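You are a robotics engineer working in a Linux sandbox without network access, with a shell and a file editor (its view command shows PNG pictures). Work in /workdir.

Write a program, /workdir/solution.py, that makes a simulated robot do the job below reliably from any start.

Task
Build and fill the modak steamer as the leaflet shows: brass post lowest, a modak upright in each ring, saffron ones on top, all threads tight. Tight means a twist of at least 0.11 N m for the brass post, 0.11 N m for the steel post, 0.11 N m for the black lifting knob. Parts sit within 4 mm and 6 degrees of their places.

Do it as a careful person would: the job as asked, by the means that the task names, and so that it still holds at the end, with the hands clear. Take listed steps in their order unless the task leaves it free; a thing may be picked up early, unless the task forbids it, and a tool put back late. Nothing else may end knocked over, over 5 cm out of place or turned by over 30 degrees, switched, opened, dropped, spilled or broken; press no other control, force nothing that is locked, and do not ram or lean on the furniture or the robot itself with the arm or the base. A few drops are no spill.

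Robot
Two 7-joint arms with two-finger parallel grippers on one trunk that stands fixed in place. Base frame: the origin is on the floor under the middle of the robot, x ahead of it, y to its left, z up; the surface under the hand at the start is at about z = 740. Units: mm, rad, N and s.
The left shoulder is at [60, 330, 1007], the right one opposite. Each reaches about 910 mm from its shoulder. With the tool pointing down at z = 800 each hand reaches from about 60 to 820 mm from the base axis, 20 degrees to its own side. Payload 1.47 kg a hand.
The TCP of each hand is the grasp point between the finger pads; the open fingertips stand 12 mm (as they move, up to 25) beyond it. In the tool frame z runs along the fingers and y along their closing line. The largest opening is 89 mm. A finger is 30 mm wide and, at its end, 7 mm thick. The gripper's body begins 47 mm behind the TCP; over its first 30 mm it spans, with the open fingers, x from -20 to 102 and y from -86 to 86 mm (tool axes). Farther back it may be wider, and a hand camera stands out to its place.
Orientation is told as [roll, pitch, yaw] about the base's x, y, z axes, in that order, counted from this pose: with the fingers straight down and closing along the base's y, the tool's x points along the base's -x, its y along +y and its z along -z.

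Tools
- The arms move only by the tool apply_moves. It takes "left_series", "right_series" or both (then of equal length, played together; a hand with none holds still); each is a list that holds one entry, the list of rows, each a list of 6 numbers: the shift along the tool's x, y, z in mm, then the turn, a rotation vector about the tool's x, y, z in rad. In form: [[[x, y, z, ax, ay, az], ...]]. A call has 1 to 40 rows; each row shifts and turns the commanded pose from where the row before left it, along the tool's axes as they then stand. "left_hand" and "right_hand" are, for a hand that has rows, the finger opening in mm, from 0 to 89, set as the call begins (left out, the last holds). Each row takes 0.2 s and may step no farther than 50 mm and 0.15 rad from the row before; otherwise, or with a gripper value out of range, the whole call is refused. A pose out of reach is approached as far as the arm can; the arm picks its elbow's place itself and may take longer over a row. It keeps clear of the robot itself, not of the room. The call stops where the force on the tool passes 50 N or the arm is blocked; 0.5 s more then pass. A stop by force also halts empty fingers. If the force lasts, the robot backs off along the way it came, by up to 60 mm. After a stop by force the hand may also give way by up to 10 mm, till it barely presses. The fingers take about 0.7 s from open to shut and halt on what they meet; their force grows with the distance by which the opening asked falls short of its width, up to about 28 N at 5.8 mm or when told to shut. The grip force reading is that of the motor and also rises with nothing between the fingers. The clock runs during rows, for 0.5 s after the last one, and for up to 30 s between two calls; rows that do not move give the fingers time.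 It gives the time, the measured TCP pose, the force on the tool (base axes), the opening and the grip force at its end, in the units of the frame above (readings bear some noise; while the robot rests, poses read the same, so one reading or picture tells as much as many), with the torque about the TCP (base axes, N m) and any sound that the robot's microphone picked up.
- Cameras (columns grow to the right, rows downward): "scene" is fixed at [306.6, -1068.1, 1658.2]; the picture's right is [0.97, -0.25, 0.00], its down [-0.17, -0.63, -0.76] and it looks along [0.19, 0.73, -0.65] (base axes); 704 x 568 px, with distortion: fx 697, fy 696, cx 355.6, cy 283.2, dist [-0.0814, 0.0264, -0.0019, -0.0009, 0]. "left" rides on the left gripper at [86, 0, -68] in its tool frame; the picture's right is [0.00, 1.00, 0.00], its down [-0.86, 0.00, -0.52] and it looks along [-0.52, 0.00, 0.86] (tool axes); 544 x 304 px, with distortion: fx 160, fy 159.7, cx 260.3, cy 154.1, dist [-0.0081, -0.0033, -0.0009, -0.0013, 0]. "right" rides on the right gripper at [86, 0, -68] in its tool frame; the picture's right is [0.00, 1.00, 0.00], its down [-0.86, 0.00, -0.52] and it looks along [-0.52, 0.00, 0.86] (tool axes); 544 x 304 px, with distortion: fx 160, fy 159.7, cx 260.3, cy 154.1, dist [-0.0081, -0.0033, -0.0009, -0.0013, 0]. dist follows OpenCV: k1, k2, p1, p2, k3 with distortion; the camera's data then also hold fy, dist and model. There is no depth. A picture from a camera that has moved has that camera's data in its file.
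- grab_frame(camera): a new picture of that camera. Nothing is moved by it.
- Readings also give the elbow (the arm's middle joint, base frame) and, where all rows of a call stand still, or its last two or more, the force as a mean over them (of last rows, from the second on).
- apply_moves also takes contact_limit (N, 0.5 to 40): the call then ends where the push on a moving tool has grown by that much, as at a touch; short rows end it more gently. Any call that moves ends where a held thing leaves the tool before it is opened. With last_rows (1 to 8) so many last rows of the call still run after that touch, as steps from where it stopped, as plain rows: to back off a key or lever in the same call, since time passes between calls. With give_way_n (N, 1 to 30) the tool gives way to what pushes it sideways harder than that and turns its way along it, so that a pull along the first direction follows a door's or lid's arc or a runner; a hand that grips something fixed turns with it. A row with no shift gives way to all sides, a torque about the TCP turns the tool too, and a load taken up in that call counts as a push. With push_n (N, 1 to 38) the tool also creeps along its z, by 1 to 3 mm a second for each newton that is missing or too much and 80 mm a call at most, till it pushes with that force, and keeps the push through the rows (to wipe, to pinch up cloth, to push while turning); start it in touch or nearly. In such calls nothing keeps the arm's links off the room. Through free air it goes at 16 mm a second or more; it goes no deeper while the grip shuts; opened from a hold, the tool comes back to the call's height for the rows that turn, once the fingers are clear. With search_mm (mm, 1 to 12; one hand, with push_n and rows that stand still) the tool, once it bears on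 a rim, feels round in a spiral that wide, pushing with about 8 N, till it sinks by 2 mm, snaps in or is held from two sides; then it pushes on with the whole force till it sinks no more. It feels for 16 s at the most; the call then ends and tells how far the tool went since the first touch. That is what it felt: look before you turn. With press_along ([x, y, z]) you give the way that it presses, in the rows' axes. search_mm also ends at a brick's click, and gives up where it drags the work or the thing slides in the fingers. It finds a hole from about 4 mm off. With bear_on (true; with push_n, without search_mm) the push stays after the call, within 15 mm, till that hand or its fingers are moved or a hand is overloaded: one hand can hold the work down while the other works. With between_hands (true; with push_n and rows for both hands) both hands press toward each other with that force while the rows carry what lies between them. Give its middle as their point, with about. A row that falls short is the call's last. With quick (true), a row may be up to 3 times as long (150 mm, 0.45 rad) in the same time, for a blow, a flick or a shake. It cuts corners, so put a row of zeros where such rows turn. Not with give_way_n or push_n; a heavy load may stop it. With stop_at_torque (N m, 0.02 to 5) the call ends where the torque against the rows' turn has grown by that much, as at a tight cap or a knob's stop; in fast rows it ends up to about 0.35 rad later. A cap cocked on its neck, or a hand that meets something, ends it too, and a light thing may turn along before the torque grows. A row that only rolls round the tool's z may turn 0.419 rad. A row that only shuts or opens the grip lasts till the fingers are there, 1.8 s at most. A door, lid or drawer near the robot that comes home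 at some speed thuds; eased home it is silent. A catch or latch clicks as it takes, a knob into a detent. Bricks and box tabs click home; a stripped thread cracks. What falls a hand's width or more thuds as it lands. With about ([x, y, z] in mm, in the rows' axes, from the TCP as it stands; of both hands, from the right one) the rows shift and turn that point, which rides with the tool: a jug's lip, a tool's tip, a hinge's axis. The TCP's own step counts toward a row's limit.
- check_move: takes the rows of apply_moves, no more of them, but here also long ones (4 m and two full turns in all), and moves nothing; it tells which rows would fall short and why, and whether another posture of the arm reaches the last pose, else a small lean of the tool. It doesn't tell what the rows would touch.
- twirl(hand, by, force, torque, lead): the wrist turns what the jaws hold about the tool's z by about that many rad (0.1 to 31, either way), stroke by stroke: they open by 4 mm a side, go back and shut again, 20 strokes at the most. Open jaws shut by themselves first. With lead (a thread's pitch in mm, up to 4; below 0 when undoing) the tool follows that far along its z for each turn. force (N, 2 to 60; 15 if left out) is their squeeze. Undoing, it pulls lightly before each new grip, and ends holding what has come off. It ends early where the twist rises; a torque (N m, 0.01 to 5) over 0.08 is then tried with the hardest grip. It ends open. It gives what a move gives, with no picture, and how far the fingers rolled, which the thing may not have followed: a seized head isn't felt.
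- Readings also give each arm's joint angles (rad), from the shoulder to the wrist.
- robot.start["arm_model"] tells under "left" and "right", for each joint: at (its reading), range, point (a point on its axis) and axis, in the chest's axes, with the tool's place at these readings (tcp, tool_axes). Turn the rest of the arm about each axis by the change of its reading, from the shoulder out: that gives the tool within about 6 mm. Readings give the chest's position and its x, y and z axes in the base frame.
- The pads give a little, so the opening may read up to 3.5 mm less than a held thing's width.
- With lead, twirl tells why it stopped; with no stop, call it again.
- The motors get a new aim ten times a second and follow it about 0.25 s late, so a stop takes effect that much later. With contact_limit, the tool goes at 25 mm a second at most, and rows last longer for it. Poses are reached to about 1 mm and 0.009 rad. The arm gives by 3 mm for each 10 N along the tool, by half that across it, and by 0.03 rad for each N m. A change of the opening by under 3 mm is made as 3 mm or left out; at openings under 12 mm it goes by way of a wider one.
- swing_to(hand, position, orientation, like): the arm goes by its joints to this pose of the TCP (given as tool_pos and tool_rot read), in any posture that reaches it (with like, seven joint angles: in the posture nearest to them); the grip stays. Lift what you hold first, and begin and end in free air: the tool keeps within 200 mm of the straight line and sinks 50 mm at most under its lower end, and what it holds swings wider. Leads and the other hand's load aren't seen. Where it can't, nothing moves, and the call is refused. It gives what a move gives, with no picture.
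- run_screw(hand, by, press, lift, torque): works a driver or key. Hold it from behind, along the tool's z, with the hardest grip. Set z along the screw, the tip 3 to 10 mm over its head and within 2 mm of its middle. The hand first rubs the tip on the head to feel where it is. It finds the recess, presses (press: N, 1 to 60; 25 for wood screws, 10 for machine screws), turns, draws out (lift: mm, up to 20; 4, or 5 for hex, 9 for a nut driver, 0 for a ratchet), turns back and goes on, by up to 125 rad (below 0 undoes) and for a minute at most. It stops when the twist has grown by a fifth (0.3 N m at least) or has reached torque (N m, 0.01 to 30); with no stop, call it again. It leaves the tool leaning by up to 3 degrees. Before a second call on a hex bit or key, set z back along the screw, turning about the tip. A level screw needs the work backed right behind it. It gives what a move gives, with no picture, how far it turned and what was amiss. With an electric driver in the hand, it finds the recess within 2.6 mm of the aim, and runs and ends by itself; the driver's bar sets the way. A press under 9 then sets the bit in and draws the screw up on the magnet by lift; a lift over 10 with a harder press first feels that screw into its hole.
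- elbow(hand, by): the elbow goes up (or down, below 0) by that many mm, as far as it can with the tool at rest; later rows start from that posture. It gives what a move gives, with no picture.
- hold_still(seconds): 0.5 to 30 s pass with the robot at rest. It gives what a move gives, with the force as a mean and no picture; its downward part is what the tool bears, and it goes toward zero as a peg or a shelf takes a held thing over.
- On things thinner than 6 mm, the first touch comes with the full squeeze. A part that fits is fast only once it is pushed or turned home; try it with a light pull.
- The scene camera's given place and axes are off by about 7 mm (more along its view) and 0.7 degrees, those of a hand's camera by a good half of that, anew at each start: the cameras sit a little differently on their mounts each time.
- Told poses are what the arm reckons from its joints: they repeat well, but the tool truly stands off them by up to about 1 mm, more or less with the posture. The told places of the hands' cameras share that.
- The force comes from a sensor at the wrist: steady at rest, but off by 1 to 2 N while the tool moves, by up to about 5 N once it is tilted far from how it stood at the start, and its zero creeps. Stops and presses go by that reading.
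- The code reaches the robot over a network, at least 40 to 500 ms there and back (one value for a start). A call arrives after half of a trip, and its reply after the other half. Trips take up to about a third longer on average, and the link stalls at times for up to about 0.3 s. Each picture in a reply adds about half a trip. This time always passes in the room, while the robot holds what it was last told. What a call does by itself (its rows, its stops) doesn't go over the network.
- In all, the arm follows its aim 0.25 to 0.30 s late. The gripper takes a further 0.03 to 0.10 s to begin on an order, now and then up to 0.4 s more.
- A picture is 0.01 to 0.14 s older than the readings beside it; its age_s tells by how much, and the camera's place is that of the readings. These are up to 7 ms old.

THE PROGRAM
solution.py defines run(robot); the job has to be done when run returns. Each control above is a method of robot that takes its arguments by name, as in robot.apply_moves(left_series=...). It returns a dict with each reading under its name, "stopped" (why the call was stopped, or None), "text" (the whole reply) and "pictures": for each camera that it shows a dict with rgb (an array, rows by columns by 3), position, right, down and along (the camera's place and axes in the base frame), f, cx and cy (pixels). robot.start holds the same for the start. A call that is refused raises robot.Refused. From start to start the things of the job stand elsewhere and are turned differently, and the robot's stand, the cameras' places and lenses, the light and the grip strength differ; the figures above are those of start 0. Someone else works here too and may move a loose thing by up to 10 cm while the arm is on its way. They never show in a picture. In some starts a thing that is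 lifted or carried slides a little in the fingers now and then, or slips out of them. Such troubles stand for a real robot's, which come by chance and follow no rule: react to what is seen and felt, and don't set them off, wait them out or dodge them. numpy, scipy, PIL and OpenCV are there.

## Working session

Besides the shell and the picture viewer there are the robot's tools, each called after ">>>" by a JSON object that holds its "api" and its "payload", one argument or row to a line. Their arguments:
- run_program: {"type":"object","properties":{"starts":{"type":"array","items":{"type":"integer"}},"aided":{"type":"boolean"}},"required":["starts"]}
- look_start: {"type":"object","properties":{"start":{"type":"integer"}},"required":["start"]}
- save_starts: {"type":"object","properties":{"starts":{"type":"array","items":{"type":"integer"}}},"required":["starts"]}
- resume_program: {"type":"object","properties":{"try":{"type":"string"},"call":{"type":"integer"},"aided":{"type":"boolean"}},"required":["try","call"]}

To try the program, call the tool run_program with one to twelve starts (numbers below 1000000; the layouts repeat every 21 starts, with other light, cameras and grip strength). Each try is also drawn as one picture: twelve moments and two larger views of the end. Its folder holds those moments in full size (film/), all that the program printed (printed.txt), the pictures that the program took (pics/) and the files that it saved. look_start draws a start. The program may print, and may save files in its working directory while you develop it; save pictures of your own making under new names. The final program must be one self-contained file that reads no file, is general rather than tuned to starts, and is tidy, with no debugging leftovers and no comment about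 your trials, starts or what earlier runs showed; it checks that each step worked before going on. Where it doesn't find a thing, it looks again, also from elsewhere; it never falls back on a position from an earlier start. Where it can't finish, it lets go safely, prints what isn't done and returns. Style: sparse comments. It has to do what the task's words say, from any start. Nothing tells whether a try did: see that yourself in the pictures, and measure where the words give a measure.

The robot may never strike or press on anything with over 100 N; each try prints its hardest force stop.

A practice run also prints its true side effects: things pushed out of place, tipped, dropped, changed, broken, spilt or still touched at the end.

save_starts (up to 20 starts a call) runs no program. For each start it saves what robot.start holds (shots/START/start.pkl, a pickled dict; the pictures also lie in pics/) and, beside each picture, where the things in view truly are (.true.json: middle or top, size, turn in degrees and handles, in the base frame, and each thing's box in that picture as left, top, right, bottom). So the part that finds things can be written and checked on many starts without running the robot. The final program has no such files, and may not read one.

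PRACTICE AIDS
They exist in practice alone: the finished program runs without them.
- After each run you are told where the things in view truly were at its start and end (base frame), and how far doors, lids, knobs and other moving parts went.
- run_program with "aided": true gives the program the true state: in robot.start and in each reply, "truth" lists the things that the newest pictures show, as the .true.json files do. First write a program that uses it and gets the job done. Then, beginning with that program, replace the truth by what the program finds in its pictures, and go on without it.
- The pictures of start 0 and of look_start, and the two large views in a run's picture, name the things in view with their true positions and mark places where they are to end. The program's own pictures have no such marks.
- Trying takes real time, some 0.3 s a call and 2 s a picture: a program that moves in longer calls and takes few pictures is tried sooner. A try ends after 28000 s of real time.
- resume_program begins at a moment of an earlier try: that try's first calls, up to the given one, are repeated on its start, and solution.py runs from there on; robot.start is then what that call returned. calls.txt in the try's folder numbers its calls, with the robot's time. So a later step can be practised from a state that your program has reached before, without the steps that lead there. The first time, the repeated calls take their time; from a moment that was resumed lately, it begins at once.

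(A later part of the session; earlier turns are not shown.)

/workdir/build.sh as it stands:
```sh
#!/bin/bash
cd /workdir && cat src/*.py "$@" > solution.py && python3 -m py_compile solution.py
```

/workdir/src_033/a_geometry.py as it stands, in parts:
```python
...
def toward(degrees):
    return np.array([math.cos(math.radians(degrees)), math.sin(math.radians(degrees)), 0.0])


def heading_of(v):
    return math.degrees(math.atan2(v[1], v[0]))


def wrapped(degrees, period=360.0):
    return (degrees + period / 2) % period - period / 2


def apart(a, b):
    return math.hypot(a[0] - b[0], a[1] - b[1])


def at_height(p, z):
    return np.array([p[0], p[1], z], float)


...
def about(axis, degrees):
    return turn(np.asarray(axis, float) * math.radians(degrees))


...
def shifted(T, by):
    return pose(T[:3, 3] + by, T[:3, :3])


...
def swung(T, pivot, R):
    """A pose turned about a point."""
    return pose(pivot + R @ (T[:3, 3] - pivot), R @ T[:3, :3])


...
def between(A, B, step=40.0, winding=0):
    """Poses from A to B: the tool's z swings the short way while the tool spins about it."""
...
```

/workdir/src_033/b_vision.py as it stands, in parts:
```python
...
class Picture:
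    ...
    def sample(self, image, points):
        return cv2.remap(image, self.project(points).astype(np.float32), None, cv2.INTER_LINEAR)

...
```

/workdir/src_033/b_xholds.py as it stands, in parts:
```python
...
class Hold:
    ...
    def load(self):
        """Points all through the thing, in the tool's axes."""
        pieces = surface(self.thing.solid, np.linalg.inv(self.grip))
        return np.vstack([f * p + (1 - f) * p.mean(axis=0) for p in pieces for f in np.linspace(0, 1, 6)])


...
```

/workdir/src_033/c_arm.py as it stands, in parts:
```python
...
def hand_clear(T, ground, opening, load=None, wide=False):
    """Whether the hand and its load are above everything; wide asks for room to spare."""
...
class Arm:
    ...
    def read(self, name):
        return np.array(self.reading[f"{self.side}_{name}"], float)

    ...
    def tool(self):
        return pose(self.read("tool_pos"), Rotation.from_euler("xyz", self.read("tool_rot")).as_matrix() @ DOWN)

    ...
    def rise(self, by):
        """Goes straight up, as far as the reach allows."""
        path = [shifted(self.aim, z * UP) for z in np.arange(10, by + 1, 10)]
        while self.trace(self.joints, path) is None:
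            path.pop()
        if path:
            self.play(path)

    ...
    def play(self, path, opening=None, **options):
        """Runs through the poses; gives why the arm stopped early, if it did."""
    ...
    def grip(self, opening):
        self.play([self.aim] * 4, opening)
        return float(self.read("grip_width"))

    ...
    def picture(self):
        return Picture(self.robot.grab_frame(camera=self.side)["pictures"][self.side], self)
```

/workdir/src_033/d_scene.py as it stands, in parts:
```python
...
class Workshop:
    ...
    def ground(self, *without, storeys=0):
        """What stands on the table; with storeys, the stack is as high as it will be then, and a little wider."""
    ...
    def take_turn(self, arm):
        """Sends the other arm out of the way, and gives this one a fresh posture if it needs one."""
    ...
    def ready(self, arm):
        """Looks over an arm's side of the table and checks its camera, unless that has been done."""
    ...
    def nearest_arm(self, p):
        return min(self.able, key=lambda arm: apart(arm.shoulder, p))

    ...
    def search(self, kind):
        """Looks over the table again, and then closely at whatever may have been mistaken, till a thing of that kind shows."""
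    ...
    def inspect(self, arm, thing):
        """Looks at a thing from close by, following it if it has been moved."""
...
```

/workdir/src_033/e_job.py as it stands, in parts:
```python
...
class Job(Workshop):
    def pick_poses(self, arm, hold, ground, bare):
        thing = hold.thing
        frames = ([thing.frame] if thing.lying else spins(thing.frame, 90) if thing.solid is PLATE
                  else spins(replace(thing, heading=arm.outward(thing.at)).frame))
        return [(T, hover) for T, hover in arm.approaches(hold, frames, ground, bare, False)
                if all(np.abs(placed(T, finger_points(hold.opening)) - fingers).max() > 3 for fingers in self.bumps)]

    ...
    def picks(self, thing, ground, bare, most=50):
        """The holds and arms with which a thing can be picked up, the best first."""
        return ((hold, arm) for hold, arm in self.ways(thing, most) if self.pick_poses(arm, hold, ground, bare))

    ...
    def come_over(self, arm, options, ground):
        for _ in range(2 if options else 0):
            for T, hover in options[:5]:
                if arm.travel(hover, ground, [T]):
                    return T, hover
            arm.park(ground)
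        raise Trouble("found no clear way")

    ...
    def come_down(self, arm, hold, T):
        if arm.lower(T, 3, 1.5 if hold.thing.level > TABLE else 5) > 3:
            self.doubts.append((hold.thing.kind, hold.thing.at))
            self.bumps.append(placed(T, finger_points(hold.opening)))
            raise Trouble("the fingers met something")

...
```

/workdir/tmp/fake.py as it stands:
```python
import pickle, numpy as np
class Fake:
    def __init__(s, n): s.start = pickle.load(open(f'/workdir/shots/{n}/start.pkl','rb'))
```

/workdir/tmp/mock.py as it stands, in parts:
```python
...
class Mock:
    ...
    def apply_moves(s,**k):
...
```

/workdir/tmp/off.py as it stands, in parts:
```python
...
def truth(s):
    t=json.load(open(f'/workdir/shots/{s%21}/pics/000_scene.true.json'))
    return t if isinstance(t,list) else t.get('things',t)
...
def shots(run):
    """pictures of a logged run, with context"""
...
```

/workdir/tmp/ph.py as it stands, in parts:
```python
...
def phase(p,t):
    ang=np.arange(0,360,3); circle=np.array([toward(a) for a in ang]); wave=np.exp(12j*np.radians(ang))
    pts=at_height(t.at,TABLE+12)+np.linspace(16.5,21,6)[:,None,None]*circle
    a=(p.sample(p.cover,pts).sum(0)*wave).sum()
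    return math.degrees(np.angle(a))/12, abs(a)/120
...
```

```bash
cd /workdir; cat > tmp/phase.py <<'E'
exec(open('/workdir/tmp/off.py').read())
import re
def unwrap(picture, foot):
    heights, angles = np.linspace(12, 39, 19), np.arange(0, 360, 3)
    radii = np.interp(heights, (14, 21, 28, 36, 43), (18.8, 17.2, 13, 6.5, 2.5))
    circle = np.array([toward(a) for a in angles])
    skin = foot + radii[:, None, None] * circle + heights[:, None, None] * UP
    return picture.sample(picture.grey, skin)
D=[]
for run in sorted(glob.glob('/workdir/runs/03[123]_*')):
    s=int(run.split('start')[-1]); T=[t for t in truth(s) if 'modak' in t['name']]
    try: ps=shots(run)
    except Exception as e: print(run,e); continue
    L=open(run+'/log.txt').read().split('\n'); done=set()
    for i,l in enumerate(L):
        m=re.search(r'< inspect (\w+ modak)@([-0-9.]+),([-0-9.]+) h0$',l)
        if not m or 'fit' not in L[i-1]: continue
        at=np.array([float(m.group(2)),float(m.group(3))]); k=re.search(r'pic (\d+)',L[i-2])
        t=[t for t in T if apart(t['centre'],at)<4 and t['name']==m.group(1)]
        if not t or not k or tuple(t[0]['centre']) in done: continue
        done.add(tuple(t[0]['centre'])); p=ps[int(k.group(1))-1]
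        # the closing that follows
        first=None; yaw=None
        for j in range(i+1,min(i+22,len(L))):
            if '> inspect' in L[j]: break
            k2=re.search(r'pic (\d+)',L[j])
            if k2: tool=ps[int(k2.group(1))-1].tool; yaw=heading_of(tool[:3,1]); tilt=math.degrees(math.acos(min(1,-tool[2,2])))
            if "_hand': 37.1}" in L[j]:
                x=re.search(r' w (\S+) (\S+) t',L[j+1]); first=(float(x.group(1)),float(x.group(2)),'STOP' in L[j],yaw,tilt); break
        D.append(dict(run=run[-11:],pic=p.name,p=(p.rgb,p.frame,p.focus,p.centre,p.dist),at=at,yaw=t[0]['yaw'],kind=t[0]['name'],first=first))
pickle.dump(D,open('/workdir/tmp/phase.pkl','wb')); print(len(D))
rows={}
for d in D:
    if d['first'] and d['first'][3] is not None:
        w,F,S,y,tilt=d['first']; rows.setdefault(int(((y-d['yaw'])%30)//3),[]).append((w,F,S))
for k in sorted(rows):
    a=np.array(rows[k]); print(3*k,len(a),'w %.2f F %.1f minF %.1f S %d'%(a[:,0].mean(),a[:,1].mean(),a[:,1].min(),a[:,2].sum()))
E
python3 tmp/phase.py
```

```text
124
0 17 w 38.72 F 4.1 minF 3.3 S 0
3 5 w 38.40 F 3.0 minF 0.9 S 1
6 11 w 38.45 F 3.2 minF 2.6 S 0
9 13 w 38.18 F 2.9 minF 1.8 S 1
12 11 w 37.94 F 1.9 minF 1.2 S 2
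15 12 w 37.32 F 2.1 minF 1.6 S 0
18 8 w 38.14 F 2.5 minF 1.8 S 2
21 15 w 38.39 F 2.9 minF 1.1 S 1
24 15 w 38.64 F 3.5 minF 2.6 S 0
27 14 w 38.56 F 3.7 minF 2.8 S 0
```

```bash
cd /workdir; python3 - <<'E'
import re,glob,collections
for run in ['033_start38','033_start39','035_start39','035_start36']:
    T={int(l.split()[0]):float(l.split()[1]) for l in open('runs/%s/calls.txt'%run) if l.split()[0].isdigit()}
    L=open('runs/%s/log.txt'%run).read().split('\n'); a=[];b=[];c=[];two=0
    for i,l in enumerate(L):
        m=re.search(r"#(\d+) apply . 4 \{'\w+_hand': ([0-9.]+)\}.* w (\S+) (\S+) t",l)
        if m:
            n=int(m.group(1)); d=T[n]-T[n-1]; ask=float(m.group(2))
            if 30<ask<37.2 and float(m.group(4))>0.25 or 'STOP' in l: (a if 'STOP' in l else b).append(d)
            elif 40<ask<44: c.append(d)
        if re.search(r'apply . 2  ',l) and 'STOP' in l: two+=1
    f=lambda x:' '.join('%.1f'%v for v in x[:22])
    print(run,'two-row stops',two); print(' S',f(a)); print(' ok',f(b)); print(' open',f(c))
E
```

```text
033_start38 two-row stops 0
 S 2.6 2.5 2.2 2.2
 ok 2.0 2.0 2.0 2.0 2.4 2.0 1.9 2.0 2.0 2.0 1.9
 open 1.9 1.7 1.7 2.4 2.0 2.0
033_start39 two-row stops 0
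 S 1.9 1.9 1.9 1.8 1.9 1.7 2.0 1.9 2.4 1.9 1.9 1.9
 ok 1.8 2.0 1.8 1.7 1.8 1.8 1.7 1.8 1.7 1.7 1.7 1.8 1.8 1.8 1.7 1.7 1.7 1.8 1.9 1.8
 open 1.8 1.5 1.7 1.8 1.8 1.7 1.8 1.8 2.2 2.2 2.2 2.2 2.2 2.2 2.1 2.6 2.2 2.2 1.8 2.1 1.5 1.8
035_start39 two-row stops 1
 S 2.1 1.9 1.9 2.2 1.6
 ok 1.8 1.8 1.8 1.8 2.0 1.7 1.7 1.6 1.6 1.7 1.8 1.8 1.8 1.5 1.5 1.6 1.6 1.5 1.6 1.5 1.7 1.6
 open 1.7 1.6 1.6 1.8 2.2 1.8 1.8 1.7 1.8 1.8 1.7 1.8 1.6 1.8 1.7 1.7 1.8 1.8 1.8 1.5 1.8 1.6
035_start36 two-row stops 0
 S 2.3
 ok 1.8 1.8 1.8 1.8 1.8 1.8 1.8 1.8 1.8 1.8 1.8 1.8 1.8 1.9 1.8 1.8 1.9 1.6 1.8 1.7 1.6 1.6
 open 1.8 1.8 1.6 1.8 1.8 1.6 1.8 1.9 1.8 1.8 1.6 1.6 1.6 1.6 1.6 1.6 1.6 1.6 2.2 1.6 1.8 1.8
```

```bash
cd /workdir; cat > solution.py <<'E'
def run(robot):
    Z = [0.0] * 6
    def go(a, n=4):
        k = {} if a is None else dict(left_hand=a)
        return robot.apply_moves(left_series=[[Z] * n], **k)
    def show(r, t0):
        s = r['stopped']
        return '%s%.1f:%.1f/%.1f' % ('S' + s.split('row ')[1][:2] if s else '', r['t'] - t0, r['left_grip_width'], r['left_grasp_force'])
    t0 = robot.start['t']
    for a, n in ((37.1, 1), (37.1, 1), (37.1, 12), (36.5, 1), (36.5, 1), (36.5, 12), (36.0, 1), (36.0, 12)):
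        r = go(a, n); out = [show(r, t0)]
        for _ in range(6):
            r = robot.grab_frame(camera='left'); out.append(show(r, t0))
        print(a, n, *out)
        t0 = go(53.0)['t']
E
```

```text
(no output)
```

>>> {"api": "resume_program", "payload": {
  "try": "033_start38",
  "call": 510
}}

```text
start 38: the program crashed; ended at 1234 s after 2 calls; force stops 0; side effects: modak is still touched; picture: runs/039_start38/film.png
truly, at the start (base frame, mm): steamer base middle [680.0, 34.0, 763.0], turned -87.0 degrees; steamer plate middle [458.0, 168.0, 747.0], turned -141.0 degrees; white modak middle [646.0, -187.0, 761.0], turned 158.0 degrees; white modak middle [819.0, -116.0, 761.0], turned 91.0 degrees; white modak middle [518.0, -163.0, 761.0], turned -172.0 degrees; white modak middle [729.0, -99.0, 761.0], turned -12.0 degrees; steamer plate middle [581.0, 401.0, 747.0], turned -117.0 degrees; white modak middle [444.0, -34.0, 761.0], turned -87.0 degrees; white modak middle [571.0, -241.0, 761.0], turned 19.0 degrees; white modak middle [427.0, -144.0, 761.0], turned -15.0 degrees; white modak middle [388.0, -216.0, 761.0], turned -127.0 degrees; steamer plate middle [816.0, 297.0, 747.0], turned -90.0 degrees; saffron modak middle [548.0, -54.0, 761.0], turned -142.0 degrees; saffron modak middle [592.0, -313.0, 761.0], turned -30.0 degrees; saffron modak middle [783.0, -267.0, 761.0], turned 88.0 degrees; saffron modak middle [692.0, -440.0, 761.0], turned -107.0 degrees
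truly, at the end (base frame, mm): steamer base middle [681.0, 32.0, 763.0], turned -91.0 degrees; steamer plate middle [681.0, 32.0, 779.0], turned -94.0 degrees; white modak middle [646.0, -187.0, 761.0], turned 158.0 degrees; white modak middle [819.0, -116.0, 761.0], turned 91.0 degrees; white modak middle [518.0, -164.0, 762.0], turned -172.0 degrees; white modak middle [679.0, -17.0, 796.0], turned 66.0 degrees; steamer plate middle [682.0, 32.0, 840.0], turned -98.0 degrees; white modak middle [631.0, 37.0, 796.0], turned -129.0 degrees; white modak middle [571.0, -241.0, 761.0], turned 19.0 degrees; white modak middle [686.0, 81.0, 796.0], turned -56.0 degrees; white modak middle [733.0, 27.0, 796.0], turned -75.0 degrees; steamer plate middle [816.0, 297.0, 747.0], turned -90.0 degrees; saffron modak middle [548.0, -54.0, 761.0], turned -142.0 degrees; saffron modak middle [592.0, -313.0, 761.0], turned -30.0 degrees; saffron modak middle [783.0, -267.0, 761.0], turned 88.0 degrees; saffron modak middle [692.0, -440.0, 761.0], turned -107.0 degrees
Traceback (most recent call last):
  File "solution.py", line 13, in run
    r = robot.grab_frame(camera='left'); out.append(show(r, t0))
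                                                    ~~~~^^^^^^^
  File "solution.py", line 8, in show
    return '%s%.1f:%.1f/%.1f' % ('S' + s.split('row ')[1][:2] if s else '', r['t'] - t0, r['left_grip_width'], r['left_grasp_force'])
                                                                            ~^^^^^
KeyError: 't'
```

```bash
cd /workdir; sed -i "s/r = robot.grab_frame(camera='left'); out/r = go(None, 1); out/; s/range(6)/range(4)/" solution.py
```

```text
(no output)
```

>>> {"api": "resume_program", "payload": {
  "try": "033_start38",
  "call": 510
}}

```text
start 38: the program ran to its end; ended at 1302 s after 48 calls; force stops 0; side effects: none; picture: runs/040_start38/film.png
truly, at the start (base frame, mm): steamer base middle [680.0, 34.0, 763.0], turned -87.0 degrees; steamer plate middle [458.0, 168.0, 747.0], turned -141.0 degrees; white modak middle [646.0, -187.0, 761.0], turned 158.0 degrees; white modak middle [819.0, -116.0, 761.0], turned 91.0 degrees; white modak middle [518.0, -163.0, 761.0], turned -172.0 degrees; white modak middle [729.0, -99.0, 761.0], turned -12.0 degrees; steamer plate middle [581.0, 401.0, 747.0], turned -117.0 degrees; white modak middle [444.0, -34.0, 761.0], turned -87.0 degrees; white modak middle [571.0, -241.0, 761.0], turned 19.0 degrees; white modak middle [427.0, -144.0, 761.0], turned -15.0 degrees; white modak middle [388.0, -216.0, 761.0], turned -127.0 degrees; steamer plate middle [816.0, 297.0, 747.0], turned -90.0 degrees; saffron modak middle [548.0, -54.0, 761.0], turned -142.0 degrees; saffron modak middle [592.0, -313.0, 761.0], turned -30.0 degrees; saffron modak middle [783.0, -267.0, 761.0], turned 88.0 degrees; saffron modak middle [692.0, -440.0, 761.0], turned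 -107.0 degrees
truly, at the end (base frame, mm): steamer base middle [681.0, 32.0, 763.0], turned -91.0 degrees; steamer plate middle [681.0, 32.0, 779.0], turned -94.0 degrees; white modak middle [646.0, -187.0, 761.0], turned 158.0 degrees; white modak middle [819.0, -116.0, 761.0], turned 91.0 degrees; white modak middle [518.0, -164.0, 761.0], turned -172.0 degrees; white modak middle [679.0, -17.0, 796.0], turned 66.0 degrees; steamer plate middle [682.0, 32.0, 840.0], turned -98.0 degrees; white modak middle [631.0, 37.0, 796.0], turned -129.0 degrees; white modak middle [571.0, -241.0, 761.0], turned 19.0 degrees; white modak middle [686.0, 81.0, 796.0], turned -56.0 degrees; white modak middle [733.0, 27.0, 796.0], turned -75.0 degrees; steamer plate middle [816.0, 297.0, 747.0], turned -90.0 degrees; saffron modak middle [548.0, -54.0, 761.0], turned -142.0 degrees; saffron modak middle [592.0, -313.0, 761.0], turned -30.0 degrees; saffron modak middle [783.0, -267.0, 761.0], turned 88.0 degrees; saffron modak middle [692.0, -440.0, 761.0], turned -107.0 degrees
37.1 1 1.9:37.2/24.9 S1 2.8:37.7/0.1 4.0:37.7/0.8 5.1:37.7/0.7 6.3:37.7/0.9
37.1 1 1.4:37.7/2.0 2.6:37.7/1.3 3.7:37.7/1.7 4.9:37.7/1.9 6.0:37.7/1.9
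37.1 12 3.5:37.7/1.1 4.7:37.7/0.8 5.8:37.7/1.3 7.0:37.7/0.7 8.2:37.7/0.9
36.5 1 1.4:37.7/1.8 2.6:37.7/1.7 3.7:37.7/2.1 4.9:37.7/2.0 6.0:37.7/2.3
36.5 1 1.4:37.2/2.0 2.5:37.2/2.5 3.7:37.2/2.5 4.9:37.2/2.0 6.0:37.2/2.7
36.5 12 3.5:37.2/2.7 4.7:37.2/2.6 5.8:37.2/2.3 7.0:37.2/2.5 8.2:37.2/2.4
36.0 1 1.4:37.2/3.0 2.6:37.2/3.4 3.7:37.2/3.1 4.9:37.2/2.4 6.1:37.2/2.5
36.0 12 3.5:37.2/3.0 4.7:37.2/2.2 5.9:37.2/2.5 7.1:37.2/2.1 8.3:37.2/2.8
```

```bash
cd /workdir; python3 - <<'E'
import pickle
D=pickle.load(open('tmp/phase.pkl','rb'))
for d in D:
    f=d['first']
    if f and (f[2] or f[1]<1.7): print(d['run'],d['at'],d['yaw'],'w%.1f F%.1f S%d toolyaw %.1f tilt %.0f'%f,'rel %.1f'%((f[3]-d['yaw'])%30))
import numpy as np
for lo,hi in ((0,4),(4,12),(12,50)):
    a=[d['first'] for d in D if d['first'] and d['first'][3] is not None and lo<=d['first'][4]<hi]; print(lo,len(a),sum(x[2] for x in a))
E
```

```text
032_start20 [ 392.5 -465.4] -71.0 w38.4 F3.6 S1 toolyaw -112.3 tilt 0 rel 18.7
033_start32 [338.8 -26.1] -35.0 w38.0 F1.6 S0 toolyaw -142.0 tilt 0 rel 13.0
033_start33 [ 661.5 -263.7] 52.0 w38.1 F1.2 S1 toolyaw -83.5 tilt 0 rel 14.5
033_start36 [403.1 136.8] -138.0 w38.1 F2.8 S1 toolyaw -119.2 tilt 0 rel 18.8
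033_start38 [ 518.9 -163.1] -172.0 w37.7 F0.9 S1 toolyaw -137.2 tilt 8 rel 4.8
033_start38 [ 820.5 -116.1] 91.0 w37.7 F1.2 S0 toolyaw -74.2 tilt 22 rel 14.8
033_start39 [ 803.1 -184.5] 1.0 w37.5 F1.8 S1 toolyaw -79.0 tilt 15 rel 10.0
033_start39 [ 471.3 -191.5] -64.0 w37.5 F1.2 S1 toolyaw -141.6 tilt 0 rel 12.4
033_start41 [758.7   4.9] 89.0 w37.6 F1.6 S0 toolyaw -104.8 tilt 15 rel 16.2
033_start41 [ 546.7 -534.7] -74.0 w38.0 F1.1 S1 toolyaw -112.9 tilt 0 rel 21.1
0 89 5
4 12 1
12 20 1
```

```bash
cd /workdir; cat > dev/e18.py <<'E'


def _inject():
    def work(self):
        for a in self.arms: self.ready(a)
        rng = np.random.default_rng(int(self.things[0].at[0] * 100)); f = open('closings.txt', 'w')
        ms = sorted((t for t in self.things if 'modak' in t.kind), key=lambda t: t.at[1])
        for k, m in enumerate(ms):
            arm = self.nearest_arm(m.at)
            try:
                self.take_turn(arm); m = self.inspect(arm, m); ground, bare = self.ground(), self.ground(m)
                if m.lying: continue
                hold = next(h for h, a in self.picks(m, ground, bare) if a is arm); arm.grip(53)
                T, hover = self.come_over(arm, self.pick_poses(arm, hold, ground, bare), ground)
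                self.come_down(arm, hold, T)
            except (Trouble, StopIteration):
                arm.rise(60); continue
            turns = [a for a in range(-15, 16, 1) if hand_clear(swung(T, at_height(m.at, 750), about(UP, a)), bare, 53)]
            hits = 0
            for n in range(26):
                start, ask, dz, a = rng.choice([53, 41.5]), rng.choice([37.3, 36.6, 35.9]), rng.choice([-2.3, 0, 4]), rng.choice(turns)
                S = shifted(swung(T, at_height(m.at, 750), about(UP, a)), dz * UP)
                arm.play(between(arm.aim, S) + [S])
                if start < 53: arm.play([S] * 2, start)
                t0 = arm.reading['t']; s1 = arm.play([S], ask); r1 = (arm.reading['t'] - t0, arm.read('grip_width'), arm.read('grasp_force'))
                s2 = arm.play([arm.aim] * 2)
                print(k, n, arm.side, '%.1f %.1f' % tuple(m.at), start, ask, dz, '%.1f %.0f' % (heading_of(S[:3, 1]), math.degrees(math.acos(min(1, -S[2, 2])))),
                      '%.2f %.1f %.1f' % r1, arm.read('grip_width'), arm.read('grasp_force'), int(bool(s1)), int(bool(s2)), file=f, flush=True)
                arm.play([arm.aim], 53); hits += bool(s1 or s2)
                if hits >= 3: break
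            arm.rise(70)
    Job.work = work


_inject()
E
./build.sh dev/log.py dev/e18.py
```

```text
(no output)
```

>>> {"api": "run_program", "payload": {
  "starts": [39,38,41,32]
}}

```text
start 39: the program ran to its end; ended at 1469 s after 1085 calls; force stops 0; side effects: modak broken; modak broken; picture: runs/041_start39/film.png
truly, at the start (base frame, mm): steamer base middle [614.0, 25.0, 763.0], turned -83.0 degrees; steamer plate middle [541.0, 252.0, 747.0], turned -114.0 degrees; white modak middle [678.0, -294.0, 761.0], turned -108.0 degrees; white modak middle [537.0, -290.0, 761.0], turned 8.0 degrees; white modak middle [607.0, -321.0, 761.0], turned -162.0 degrees; white modak middle [805.0, -184.0, 761.0], turned 1.0 degrees; steamer plate middle [635.0, 551.0, 747.0], turned 60.0 degrees; white modak middle [384.0, -85.0, 761.0], turned 21.0 degrees; white modak middle [872.0, -348.0, 761.0], turned -179.0 degrees; white modak middle [764.0, -301.0, 761.0], turned 91.0 degrees; white modak middle [773.0, -54.0, 761.0], turned -80.0 degrees; steamer plate middle [798.0, 303.0, 747.0], turned -71.0 degrees; saffron modak middle [478.0, -37.0, 761.0], turned 11.0 degrees; saffron modak middle [472.0, -191.0, 761.0], turned -64.0 degrees; saffron modak middle [611.0, -163.0, 761.0], turned -12.0 degrees; saffron modak middle [693.0, -205.0, 761.0], turned 104.0 degrees
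truly, at the end (base frame, mm): steamer base middle [614.0, 25.0, 763.0], turned -83.0 degrees; steamer plate middle [541.0, 252.0, 747.0], turned -114.0 degrees; white modak middle [678.0, -296.0, 761.0], turned -108.0 degrees; white modak middle [535.0, -291.0, 761.0], turned 9.0 degrees; white modak middle [608.0, -322.0, 761.0], turned -163.0 degrees; white modak middle [803.0, -185.0, 761.0], turned 2.0 degrees; steamer plate middle [635.0, 551.0, 747.0], turned 60.0 degrees; white modak middle [384.0, -84.0, 761.0], turned 21.0 degrees; white modak middle [872.0, -349.0, 762.0], turned -180.0 degrees; white modak middle [764.0, -302.0, 761.0], turned 93.0 degrees; white modak middle [773.0, -55.0, 761.0], turned -81.0 degrees; steamer plate middle [798.0, 303.0, 747.0], turned -71.0 degrees; saffron modak middle [477.0, -37.0, 761.0], turned 11.0 degrees; saffron modak middle [472.0, -192.0, 761.0], turned -64.0 degrees; saffron modak middle [611.0, -164.0, 761.0], turned -13.0 degrees; saffron modak middle [693.0, -207.0, 761.0], turned 104.0 degrees
not done: plate, brass post, wmodak, wmodak, wmodak, wmodak, plate, st
calls 1085 pics 40 t 1468.4

start 38: the program ran to its end; ended at 1587 s after 1024 calls; force stops 0; side effects: modak broken; modak broken; picture: runs/041_start38/film.png
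truly, at the start (base frame, mm): steamer base middle [680.0, 34.0, 763.0], turned -87.0 degrees; steamer plate middle [458.0, 168.0, 747.0], turned -141.0 degrees; white modak middle [646.0, -187.0, 761.0], turned 158.0 degrees; white modak middle [819.0, -116.0, 761.0], turned 91.0 degrees; white modak middle [518.0, -163.0, 761.0], turned -172.0 degrees; white modak middle [729.0, -99.0, 761.0], turned -12.0 degrees; steamer plate middle [581.0, 401.0, 747.0], turned -117.0 degrees; white modak middle [444.0, -34.0, 761.0], turned -87.0 degrees; white modak middle [571.0, -241.0, 761.0], turned 19.0 degrees; white modak middle [427.0, -144.0, 761.0], turned -15.0 degrees; white modak middle [388.0, -216.0, 761.0], turned -127.0 degrees; steamer plate middle [816.0, 297.0, 747.0], turned -90.0 degrees; saffron modak middle [548.0, -54.0, 761.0], turned -142.0 degrees; saffron modak middle [592.0, -313.0, 761.0], turned -30.0 degrees; saffron modak middle [783.0, -267.0, 761.0], turned 88.0 degrees; saffron modak middle [692.0, -440.0, 761.0], turned -107.0 degrees
truly, at the end (base frame, mm): steamer base middle [680.0, 34.0, 763.0], turned -87.0 degrees; steamer plate middle [458.0, 168.0, 747.0], turned -141.0 degrees; white modak middle [647.0, -187.0, 761.0], turned 157.0 degrees; white modak middle [822.0, -116.0, 761.0], turned 88.0 degrees; white modak middle [519.0, -164.0, 761.0], turned -171.0 degrees; white modak middle [730.0, -99.0, 761.0], turned -11.0 degrees; steamer plate middle [581.0, 401.0, 747.0], turned -117.0 degrees; white modak middle [445.0, -34.0, 761.0], turned -87.0 degrees; white modak middle [572.0, -241.0, 761.0], turned 17.0 degrees; white modak middle [428.0, -144.0, 761.0], turned -13.0 degrees; white modak middle [389.0, -217.0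, 761.0], turned -127.0 degrees; steamer plate middle [816.0, 297.0, 747.0], turned -90.0 degrees; saffron modak middle [548.0, -55.0, 761.0], turned -143.0 degrees; saffron modak middle [593.0, -313.0, 761.0], turned -27.0 degrees; saffron modak middle [784.0, -268.0, 761.0], turned 87.0 degrees; saffron modak middle [693.0, -441.0, 761.0], turned -105.0 degrees
not done: plate, brass post, wmodak, wmodak, wmodak, wmodak, plate, st
calls 1024 pics 40 t 1587.1

start 41: the program ran to its end; ended at 1134 s after 930 calls; force stops 0; side effects: modak broken; picture: runs/041_start41/film.png
truly, at the start (base frame, mm): steamer base middle [620.0, -50.0, 763.0], turned -90.0 degrees; steamer plate middle [486.0, 165.0, 747.0], turned -118.0 degrees; white modak middle [488.0, -86.0, 761.0], turned 151.0 degrees; white modak middle [458.0, -238.0, 761.0], turned -32.0 degrees; white modak middle [727.0, -506.0, 761.0], turned 6.0 degrees; white modak middle [699.0, -226.0, 761.0], turned -60.0 degrees; steamer plate middle [634.0, 403.0, 747.0], turned 174.0 degrees; white modak middle [553.0, -176.0, 761.0], turned -13.0 degrees; white modak middle [679.0, -362.0, 761.0], turned 102.0 degrees; white modak middle [393.0, -467.0, 761.0], turned -71.0 degrees; white modak middle [758.0, 5.0, 761.0], turned 89.0 degrees; steamer plate middle [814.0, 183.0, 747.0], turned -19.0 degrees; saffron modak middle [545.0, -535.0, 761.0], turned -74.0 degrees; saffron modak middle [572.0, -312.0, 761.0], turned 155.0 degrees; saffron modak middle [511.0, -412.0, 761.0], turned 39.0 degrees; saffron modak middle [497.0, -309.0, 761.0], turned -118.0 degrees
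truly, at the end (base frame, mm): steamer base middle [620.0, -50.0, 763.0], turned -90.0 degrees; steamer plate middle [486.0, 165.0, 747.0], turned -118.0 degrees; white modak middle [489.0, -87.0, 761.0], turned 151.0 degrees; white modak middle [459.0, -238.0, 761.0], turned -32.0 degrees; white modak middle [727.0, -506.0, 761.0], turned 7.0 degrees; white modak middle [703.0, -226.0, 761.0], turned -59.0 degrees; steamer plate middle [634.0, 403.0, 747.0], turned 174.0 degrees; white modak middle [553.0, -177.0, 761.0], turned -12.0 degrees; white modak middle [679.0, -362.0, 761.0], turned 101.0 degrees; white modak middle [393.0, -467.0, 761.0], turned -72.0 degrees; white modak middle [758.0, 5.0, 761.0], turned 91.0 degrees; steamer plate middle [814.0, 183.0, 747.0], turned -19.0 degrees; saffron modak middle [546.0, -534.0, 761.0], turned -76.0 degrees; saffron modak middle [573.0, -312.0, 761.0], turned 156.0 degrees; saffron modak middle [511.0, -411.0, 761.0], turned 40.0 degrees; saffron modak middle [497.0, -310.0, 761.0], turned -117.0 degrees
not done: plate, brass post, wmodak, wmodak, wmodak, wmodak, plate, st
calls 930 pics 40 t 1133.7

start 32: the program ran to its end; ended at 1933 s after 1463 calls; force stops 0; side effects: none; picture: runs/041_start32/film.png
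truly, at the start (base frame, mm): steamer base middle [617.0, 126.0, 763.0], turned -90.0 degrees; steamer plate middle [463.0, 383.0, 747.0], turned 130.0 degrees; white modak middle [340.0, -27.0, 761.0], turned -35.0 degrees; white modak middle [403.0, 118.0, 761.0], turned -13.0 degrees; white modak middle [706.0, -171.0, 761.0], turned -178.0 degrees; white modak middle [424.0, -196.0, 761.0], turned 3.0 degrees; steamer plate middle [471.0, 624.0, 747.0], turned -170.0 degrees; white modak middle [576.0, -29.0, 761.0], turned 140.0 degrees; white modak middle [809.0, 133.0, 761.0], turned -123.0 degrees; white modak middle [493.0, 67.0, 761.0], turned -73.0 degrees; white modak middle [584.0, -119.0, 761.0], turned -12.0 degrees; steamer plate middle [699.0, 352.0, 747.0], turned 180.0 degrees; saffron modak middle [643.0, -161.0, 761.0], turned -1.0 degrees; saffron modak middle [649.0, -305.0, 761.0], turned 135.0 degrees; saffron modak middle [799.0, -9.0, 761.0], turned 47.0 degrees; saffron modak middle [667.0, -77.0, 761.0], turned -94.0 degrees
truly, at the end (base frame, mm): steamer base middle [617.0, 126.0, 763.0], turned -90.0 degrees; steamer plate middle [463.0, 383.0, 747.0], turned 130.0 degrees; white modak middle [339.0, -26.0, 761.0], turned -34.0 degrees; white modak middle [402.0, 117.0, 761.0], turned -11.0 degrees; white modak middle [704.0, -171.0, 761.0], turned -179.0 degrees; white modak middle [424.0, -196.0, 761.0], turned 3.0 degrees; steamer plate middle [471.0, 624.0, 747.0], turned -170.0 degrees; white modak middle [478.0, -25.0, 761.0], turned 132.0 degrees; white modak middle [809.0, 132.0, 761.0], turned -122.0 degrees; white modak middle [493.0, 67.0, 761.0], turned -72.0 degrees; white modak middle [584.0, -118.0, 761.0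], turned -12.0 degrees; steamer plate middle [699.0, 352.0, 747.0], turned 180.0 degrees; saffron modak middle [642.0, -161.0, 761.0], turned 0.0 degrees; saffron modak middle [648.0, -305.0, 761.0], turned 134.0 degrees; saffron modak middle [800.0, -9.0, 761.0], turned 47.0 degrees; saffron modak middle [666.0, -77.0, 761.0], turned -92.0 degrees
not done: plate, brass post, wmodak, wmodak, wmodak, wmodak, plate, st
calls 1463 pics 40 t 1932.8
```

```bash
cd /workdir; cat > tmp/cl.py <<'E'
exec(open('/workdir/tmp/off.py').read())
R=[]
for run in sorted(glob.glob('/workdir/runs/%s_*'%sys.argv[1])):
    s=int(run.split('start')[-1]); T=[t for t in truth(s) if 'modak' in t['name']]; hit={}
    for l in open(run+'/closings.txt'):
        k,n,side,x,y,start,ask,dz,yaw,tilt,dt,w1,f1,w2,f2,s1,s2=[v if i==2 else float(v) for i,v in enumerate(l.split())]
        t=[t for t in T if apart(t['centre'],(x,y))<5]
        rel=abs(wrapped(yaw-t[0]['yaw'],30)) if t else np.nan
        R.append(dict(run=s,k=k,n=n,side=side,start=start,ask=ask,dz=dz,rel=rel,tilt=tilt,dt=dt,w1=w1,f1=f1,w2=w2,f2=f2,S=bool(s1 or s2),before=hit.get(k,0)))
        hit[k]=hit.get(k,0)+bool(s1 or s2)
def table(name,key,rows=R):
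    g={}
    for r in rows: g.setdefault(key(r),[]).append(r)
    print(name,' | '.join('%s: %d/%d'%(k,sum(r['S'] for r in v),len(v)) for k,v in sorted(g.items())))
if __name__=='__main__':
  for rows in (R,[r for r in R if not r['before']]):
    for n in 'run side start ask dz before'.split(): table(n,lambda r:r[n],rows)
    table('rel',lambda r:int(r['rel']//3)*3 if r['rel']==r['rel'] else -1,rows); table('tilt',lambda r:int(r['tilt']//10),rows)
    table('start,ask',lambda r:(r['start'],r['ask']),rows); table('dz,ask',lambda r:(r['dz'],r['ask']),rows); print()
E
python3 tmp/cl.py 041
```

```text
run 32: 19/292 | 38: 32/195 | 39: 34/207 | 41: 34/174
side left: 7/82 | right: 112/786
start 41.5: 60/427 | 53.0: 59/441
ask 35.9: 24/302 | 36.6: 41/262 | 37.3: 54/304
dz -2.3: 38/314 | 0.0: 37/278 | 4.0: 44/276
before 0: 46/344 | 1: 41/252 | 2: 32/272
rel 0: 17/163 | 3: 18/184 | 6: 16/169 | 9: 30/175 | 12: 38/175 | 15: 0/2
tilt 0: 101/731 | 1: 12/71 | 2: 6/66
start,ask (41.5, 35.9): 13/149 | (41.5, 36.6): 23/139 | (41.5, 37.3): 24/139 | (53.0, 35.9): 11/153 | (53.0, 36.6): 18/123 | (53.0, 37.3): 30/165
dz,ask (-2.3, 35.9): 5/103 | (-2.3, 36.6): 10/92 | (-2.3, 37.3): 23/119 | (0.0, 35.9): 9/102 | (0.0, 36.6): 12/84 | (0.0, 37.3): 16/92 | (4.0, 35.9): 10/97 | (4.0, 36.6): 19/86 | (4.0, 37.3): 15/93

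run 32: 10/142 | 38: 12/83 | 39: 12/70 | 41: 12/49
side left: 3/56 | right: 43/288
start 41.5: 22/165 | 53.0: 24/179
ask 35.9: 2/119 | 36.6: 14/104 | 37.3: 30/121
dz -2.3: 16/132 | 0.0: 10/106 | 4.0: 20/106
before 0: 46/344
rel 0: 5/64 | 3: 5/75 | 6: 7/63 | 9: 9/64 | 12: 20/78
tilt 0: 39/296 | 1: 4/23 | 2: 3/25
start,ask (41.5, 35.9): 2/57 | (41.5, 36.6): 6/57 | (41.5, 37.3): 14/51 | (53.0, 35.9): 0/62 | (53.0, 36.6): 8/47 | (53.0, 37.3): 16/70
dz,ask (-2.3, 35.9): 0/43 | (-2.3, 36.6): 4/40 | (-2.3, 37.3): 12/49 | (0.0, 35.9): 0/37 | (0.0, 36.6): 5/35 | (0.0, 37.3): 5/34 | (4.0, 35.9): 2/39 | (4.0, 36.6): 5/29 | (4.0, 37.3): 13/38
```

```bash
cd /workdir; cat > tmp/cl2.py <<'E'
import sys; __name__='x'
exec(open('/workdir/tmp/cl.py').read())
U=[r for r in R if not r['before'] and not r['S'] and r['rel']==r['rel']]
for ask in sorted({r['ask'] for r in R}):
    for run in sorted({r['run'] for r in R}):
        out=[]
        for lo,hi in ((0,5),(5,10),(10,16)):
            a=np.array([(r['w2'],r['f2'],r['f1']) for r in U if r['ask']==ask and r['run']==run and lo<=r['rel']<hi and r['dz']<1])
            out.append('n%2d w%.1f F%.1f (%.1f-%.1f) F1max %.1f'%(len(a),a[:,0].mean(),a[:,1].mean(),a[:,1].min(),a[:,1].max(),a[:,2].max()) if len(a) else '-')
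        print(ask,run,' | '.join(out))
print('odd first readings, no stop:',[(r['ask'],r['w1'],r['f1'],r['before']) for r in R if not r['S'] and (r['f1']>9 or r['w1']>39)])
print('first readings with stop:',[(r['ask'],r['w1'],r['f1']) for r in R if r['S'] and (r['f1']>6 or r['w1']>39)])
print('dt',np.percentile([r['dt'] for r in R if r['S']],[5,25,50,75,95]),np.percentile([r['dt'] for r in R if not r['S']],[5,25,50,75,95]))
# free width estimate vs history
for b in (0,1,2):
    a=np.array([r['w2']+r['f2']/8-38.9*math.cos(math.radians(r['rel'])) for r in R if r['before']==b and not r['S'] and r['rel']==r['rel'] and r['dz']<1 and r['f2']>0.7]); print(b,len(a),np.percentile(a,[5,25,50,75,95]))
for lo,hi in ((0,4),(4,10),(10,26)):
    a=np.array([r['w2']+r['f2']/8-38.9*math.cos(math.radians(r['rel'])) for r in U if lo<=r['n']<hi and r['dz']<1]); print('n',lo,len(a),np.percentile(a,[5,25,50,75,95]))
E
python3 tmp/cl2.py 041
```

```text
35.9 32 n15 w38.4 F5.1 (4.5-5.5) F1max 5.6 | n11 w38.3 F4.7 (4.1-5.6) F1max 5.8 | n10 w37.9 F4.1 (3.1-5.6) F1max 5.0
35.9 38 n 5 w38.2 F5.4 (4.6-6.1) F1max 6.5 | n 7 w38.1 F4.7 (3.6-5.7) F1max 5.2 | n 4 w37.8 F4.2 (3.8-4.6) F1max 4.8
35.9 39 n 5 w37.7 F5.8 (4.4-6.7) F1max 6.5 | n 7 w37.9 F5.8 (3.4-7.4) F1max 7.2 | n 5 w37.3 F5.9 (3.8-7.7) F1max 7.4
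35.9 41 n 5 w38.4 F6.1 (5.7-6.5) F1max 6.6 | n 3 w37.9 F5.8 (5.7-5.8) F1max 6.2 | n 3 w37.3 F4.8 (4.5-5.2) F1max 5.5
36.6 32 n10 w38.7 F4.1 (3.5-5.0) F1max 4.8 | n11 w38.5 F3.8 (3.2-5.0) F1max 5.3 | n11 w38.0 F2.8 (2.1-3.4) F1max 3.7
36.6 38 n 6 w38.5 F4.7 (4.0-5.6) F1max 5.2 | n 4 w38.2 F4.1 (3.7-4.5) F1max 4.3 | n 5 w38.0 F3.2 (2.9-3.6) F1max 4.0
36.6 39 n 3 w38.1 F3.9 (2.7-5.2) F1max 5.6 | n 3 w38.1 F4.0 (3.2-4.9) F1max 4.6 | n 2 w37.5 F3.0 (2.9-3.2) F1max 3.1
36.6 41 n 2 w38.4 F4.8 (4.8-4.9) F1max 5.2 | n 6 w38.3 F4.4 (3.0-5.3) F1max 5.5 | n 3 w38.0 F4.2 (3.8-4.9) F1max 4.8
37.3 32 n11 w38.8 F3.1 (2.1-4.1) F1max 7.9 | n 8 w38.6 F2.7 (2.4-3.2) F1max 3.3 | n 8 w38.2 F2.4 (0.9-3.5) F1max 2.8
37.3 38 n 5 w38.7 F3.2 (2.3-3.9) F1max 3.7 | n 4 w38.5 F2.8 (2.3-3.2) F1max 3.3 | n 7 w38.1 F2.2 (1.5-2.7) F1max 9.5
37.3 39 n 6 w38.5 F4.2 (3.6-4.6) F1max 4.7 | n 2 w37.8 F1.9 (1.0-2.7) F1max 2.7 | n 6 w38.1 F2.5 (1.7-3.6) F1max 3.3
37.3 41 n 2 w38.8 F3.7 (3.6-3.7) F1max 3.4 | n 4 w38.5 F3.2 (2.2-4.6) F1max 4.5 | n 3 w38.0 F2.2 (1.1-3.2) F1max 2.7
odd first readings, no stop: [(37.3, 39.1, 2.6, 1), (36.6, 46.3, 0.1, 1), (36.6, 37.7, 9.6, 1), (37.3, 37.7, 9.5, 0), (35.9, 37.2, 9.1, 1)]
first readings with stop: [(37.3, 39.5, 0.0), (37.3, 36.5, 19.5), (37.3, 38.0, 18.1), (37.3, 37.6, 6.6), (36.6, 35.9, 17.7), (37.3, 36.9, 18.8), (36.6, 39.1, 0.1), (37.3, 35.9, 18.4), (37.3, 37.2, 12.2), (37.3, 44.8, 0.1), (36.6, 35.5, 17.7), (37.3, 36.9, 14.3), (36.6, 39.3, 0.0), (35.9, 35.6, 15.7), (35.9, 34.8, 21.7), (37.3, 40.3, 0.1), (36.6, 36.4, 17.9), (37.3, 36.4, 24.3), (37.3, 39.3, 0.1), (35.9, 35.9, 16.0), (37.3, 38.0, 9.6), (36.6, 35.9, 21.4), (36.6, 37.2, 9.4), (35.9, 35.6, 16.4), (37.3, 40.0, 0.8), (37.3, 39.3, 0.1), (36.6, 36.9, 9.3), (36.6, 39.7, 0.1), (36.6, 36.0, 23.3), (35.9, 36.3, 10.1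), (37.3, 36.9, 21.4), (37.3, 40.3, 0.5), (35.9, 36.0, 13.5), (36.6, 35.3, 21.3), (35.9, 34.7, 20.5), (35.9, 34.7, 22.1), (36.6, 45.0, 0.1), (37.3, 36.9, 18.6), (36.6, 36.9, 10.3), (36.6, 34.7, 20.1), (36.6, 40.0, 0.0), (37.3, 47.2, 0.0), (35.9, 36.4, 13.5), (35.9, 36.4, 9.7), (37.3, 36.8, 22.4), (37.3, 44.4, 0.0), (37.3, 39.2, 0.1), (35.9, 35.2, 23.8), (36.6, 36.4, 16.4), (37.3, 36.4, 21.8), (36.6, 36.4, 9.7), (37.3, 39.6, 0.2), (36.6, 45.6, 0.0), (36.6, 36.4, 12.3), (37.3, 36.8, 23.4), (36.6, 37.6, 10.0), (37.3, 39.2, 0.1), (37.3, 36.0, 19.3)]
dt [0.99 1.3  1.6  1.9  2.2 ] [1.  1.1 1.2 1.4 1.7]
0 212 [-0.15  0.16  0.31  0.45  0.61]
1 137 [-1.03 -0.48 -0.03  0.28  0.5 ]
2 128 [-1.7  -0.94 -0.27  0.19  0.55]
n 0 91 [-0.04  0.15  0.29  0.42  0.61]
n 4 64 [-0.93  0.17  0.31  0.44  0.62]
n 10 57 [-0.13  0.16  0.32  0.49  0.58]
```

```bash
cd /workdir; cat > tmp/cl3.py <<'E'
import sys; __name__='x'
exec(open('/workdir/tmp/cl.py').read())
U=[r for r in R if not r['before'] and r['rel']==r['rel'] and r['dz']<1]
table('depth',lambda r:round((39.2*math.cos(math.radians(r['rel']))-r['ask'])*2.5)/2.5,U)
a=np.array([r['f2'] for r in R if r['S']]); print('force after a stop',np.percentile(a,[5,25,50,75,90,95,100]))
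table('after force',lambda r:min(8,round(r['f2']*2)/2),R)
table('after gap',lambda r:round((r['w2']-r['ask'])*2.5)/2.5,R)
E
python3 tmp/cl3.py 041; for s in 32 33 34 35 36 37 38 39 40 41; do echo $s $(grep "_hand': 0.0}" runs/033_start$s/log.txt | grep " w 2[12]\." | sed 's/.*apply \(.\).* w [0-9.]* \([0-9.]*\) t.*/\1 \2/' | awk '{s[$1]+=$2;n[$1]++} END{for(k in s) printf "%s %.1f  ",k,s[k]/n[k]}'); done
```

```text
depth 0.4: 1/3 | 0.8: 4/14 | 1.2: 7/23 | 1.6: 11/51 | 2.0: 1/37 | 2.4: 2/49 | 2.8: 0/20 | 3.2: 0/41
force after a stop [0.   1.   1.6  2.4  2.72 3.31 5.9 ]
after force 0.0: 14/55 | 0.5: 5/46 | 1.0: 22/65 | 1.5: 24/71 | 2.0: 22/76 | 2.5: 20/112 | 3.0: 5/85 | 3.5: 5/82 | 4.0: 0/77 | 4.5: 1/81 | 5.0: 0/51 | 5.5: 0/35 | 6.0: 1/14 | 6.5: 0/10 | 7.0: 0/6 | 7.5: 0/2
after gap -0.4: 4/11 | 0.0: 10/41 | 0.4: 15/85 | 0.8: 47/209 | 1.2: 26/179 | 1.6: 6/153 | 2.0: 6/121 | 2.4: 4/63 | 2.8: 0/5 | 8.8: 1/1
32 l 21.8
33 l 28.0 r 27.9
34 l 27.9
35 l 27.9 r 28.1
36 l 26.9
37
38 l 27.8 r 27.8
39 r 28.0
40 l 27.8 r 28.1
41 r 27.9
```

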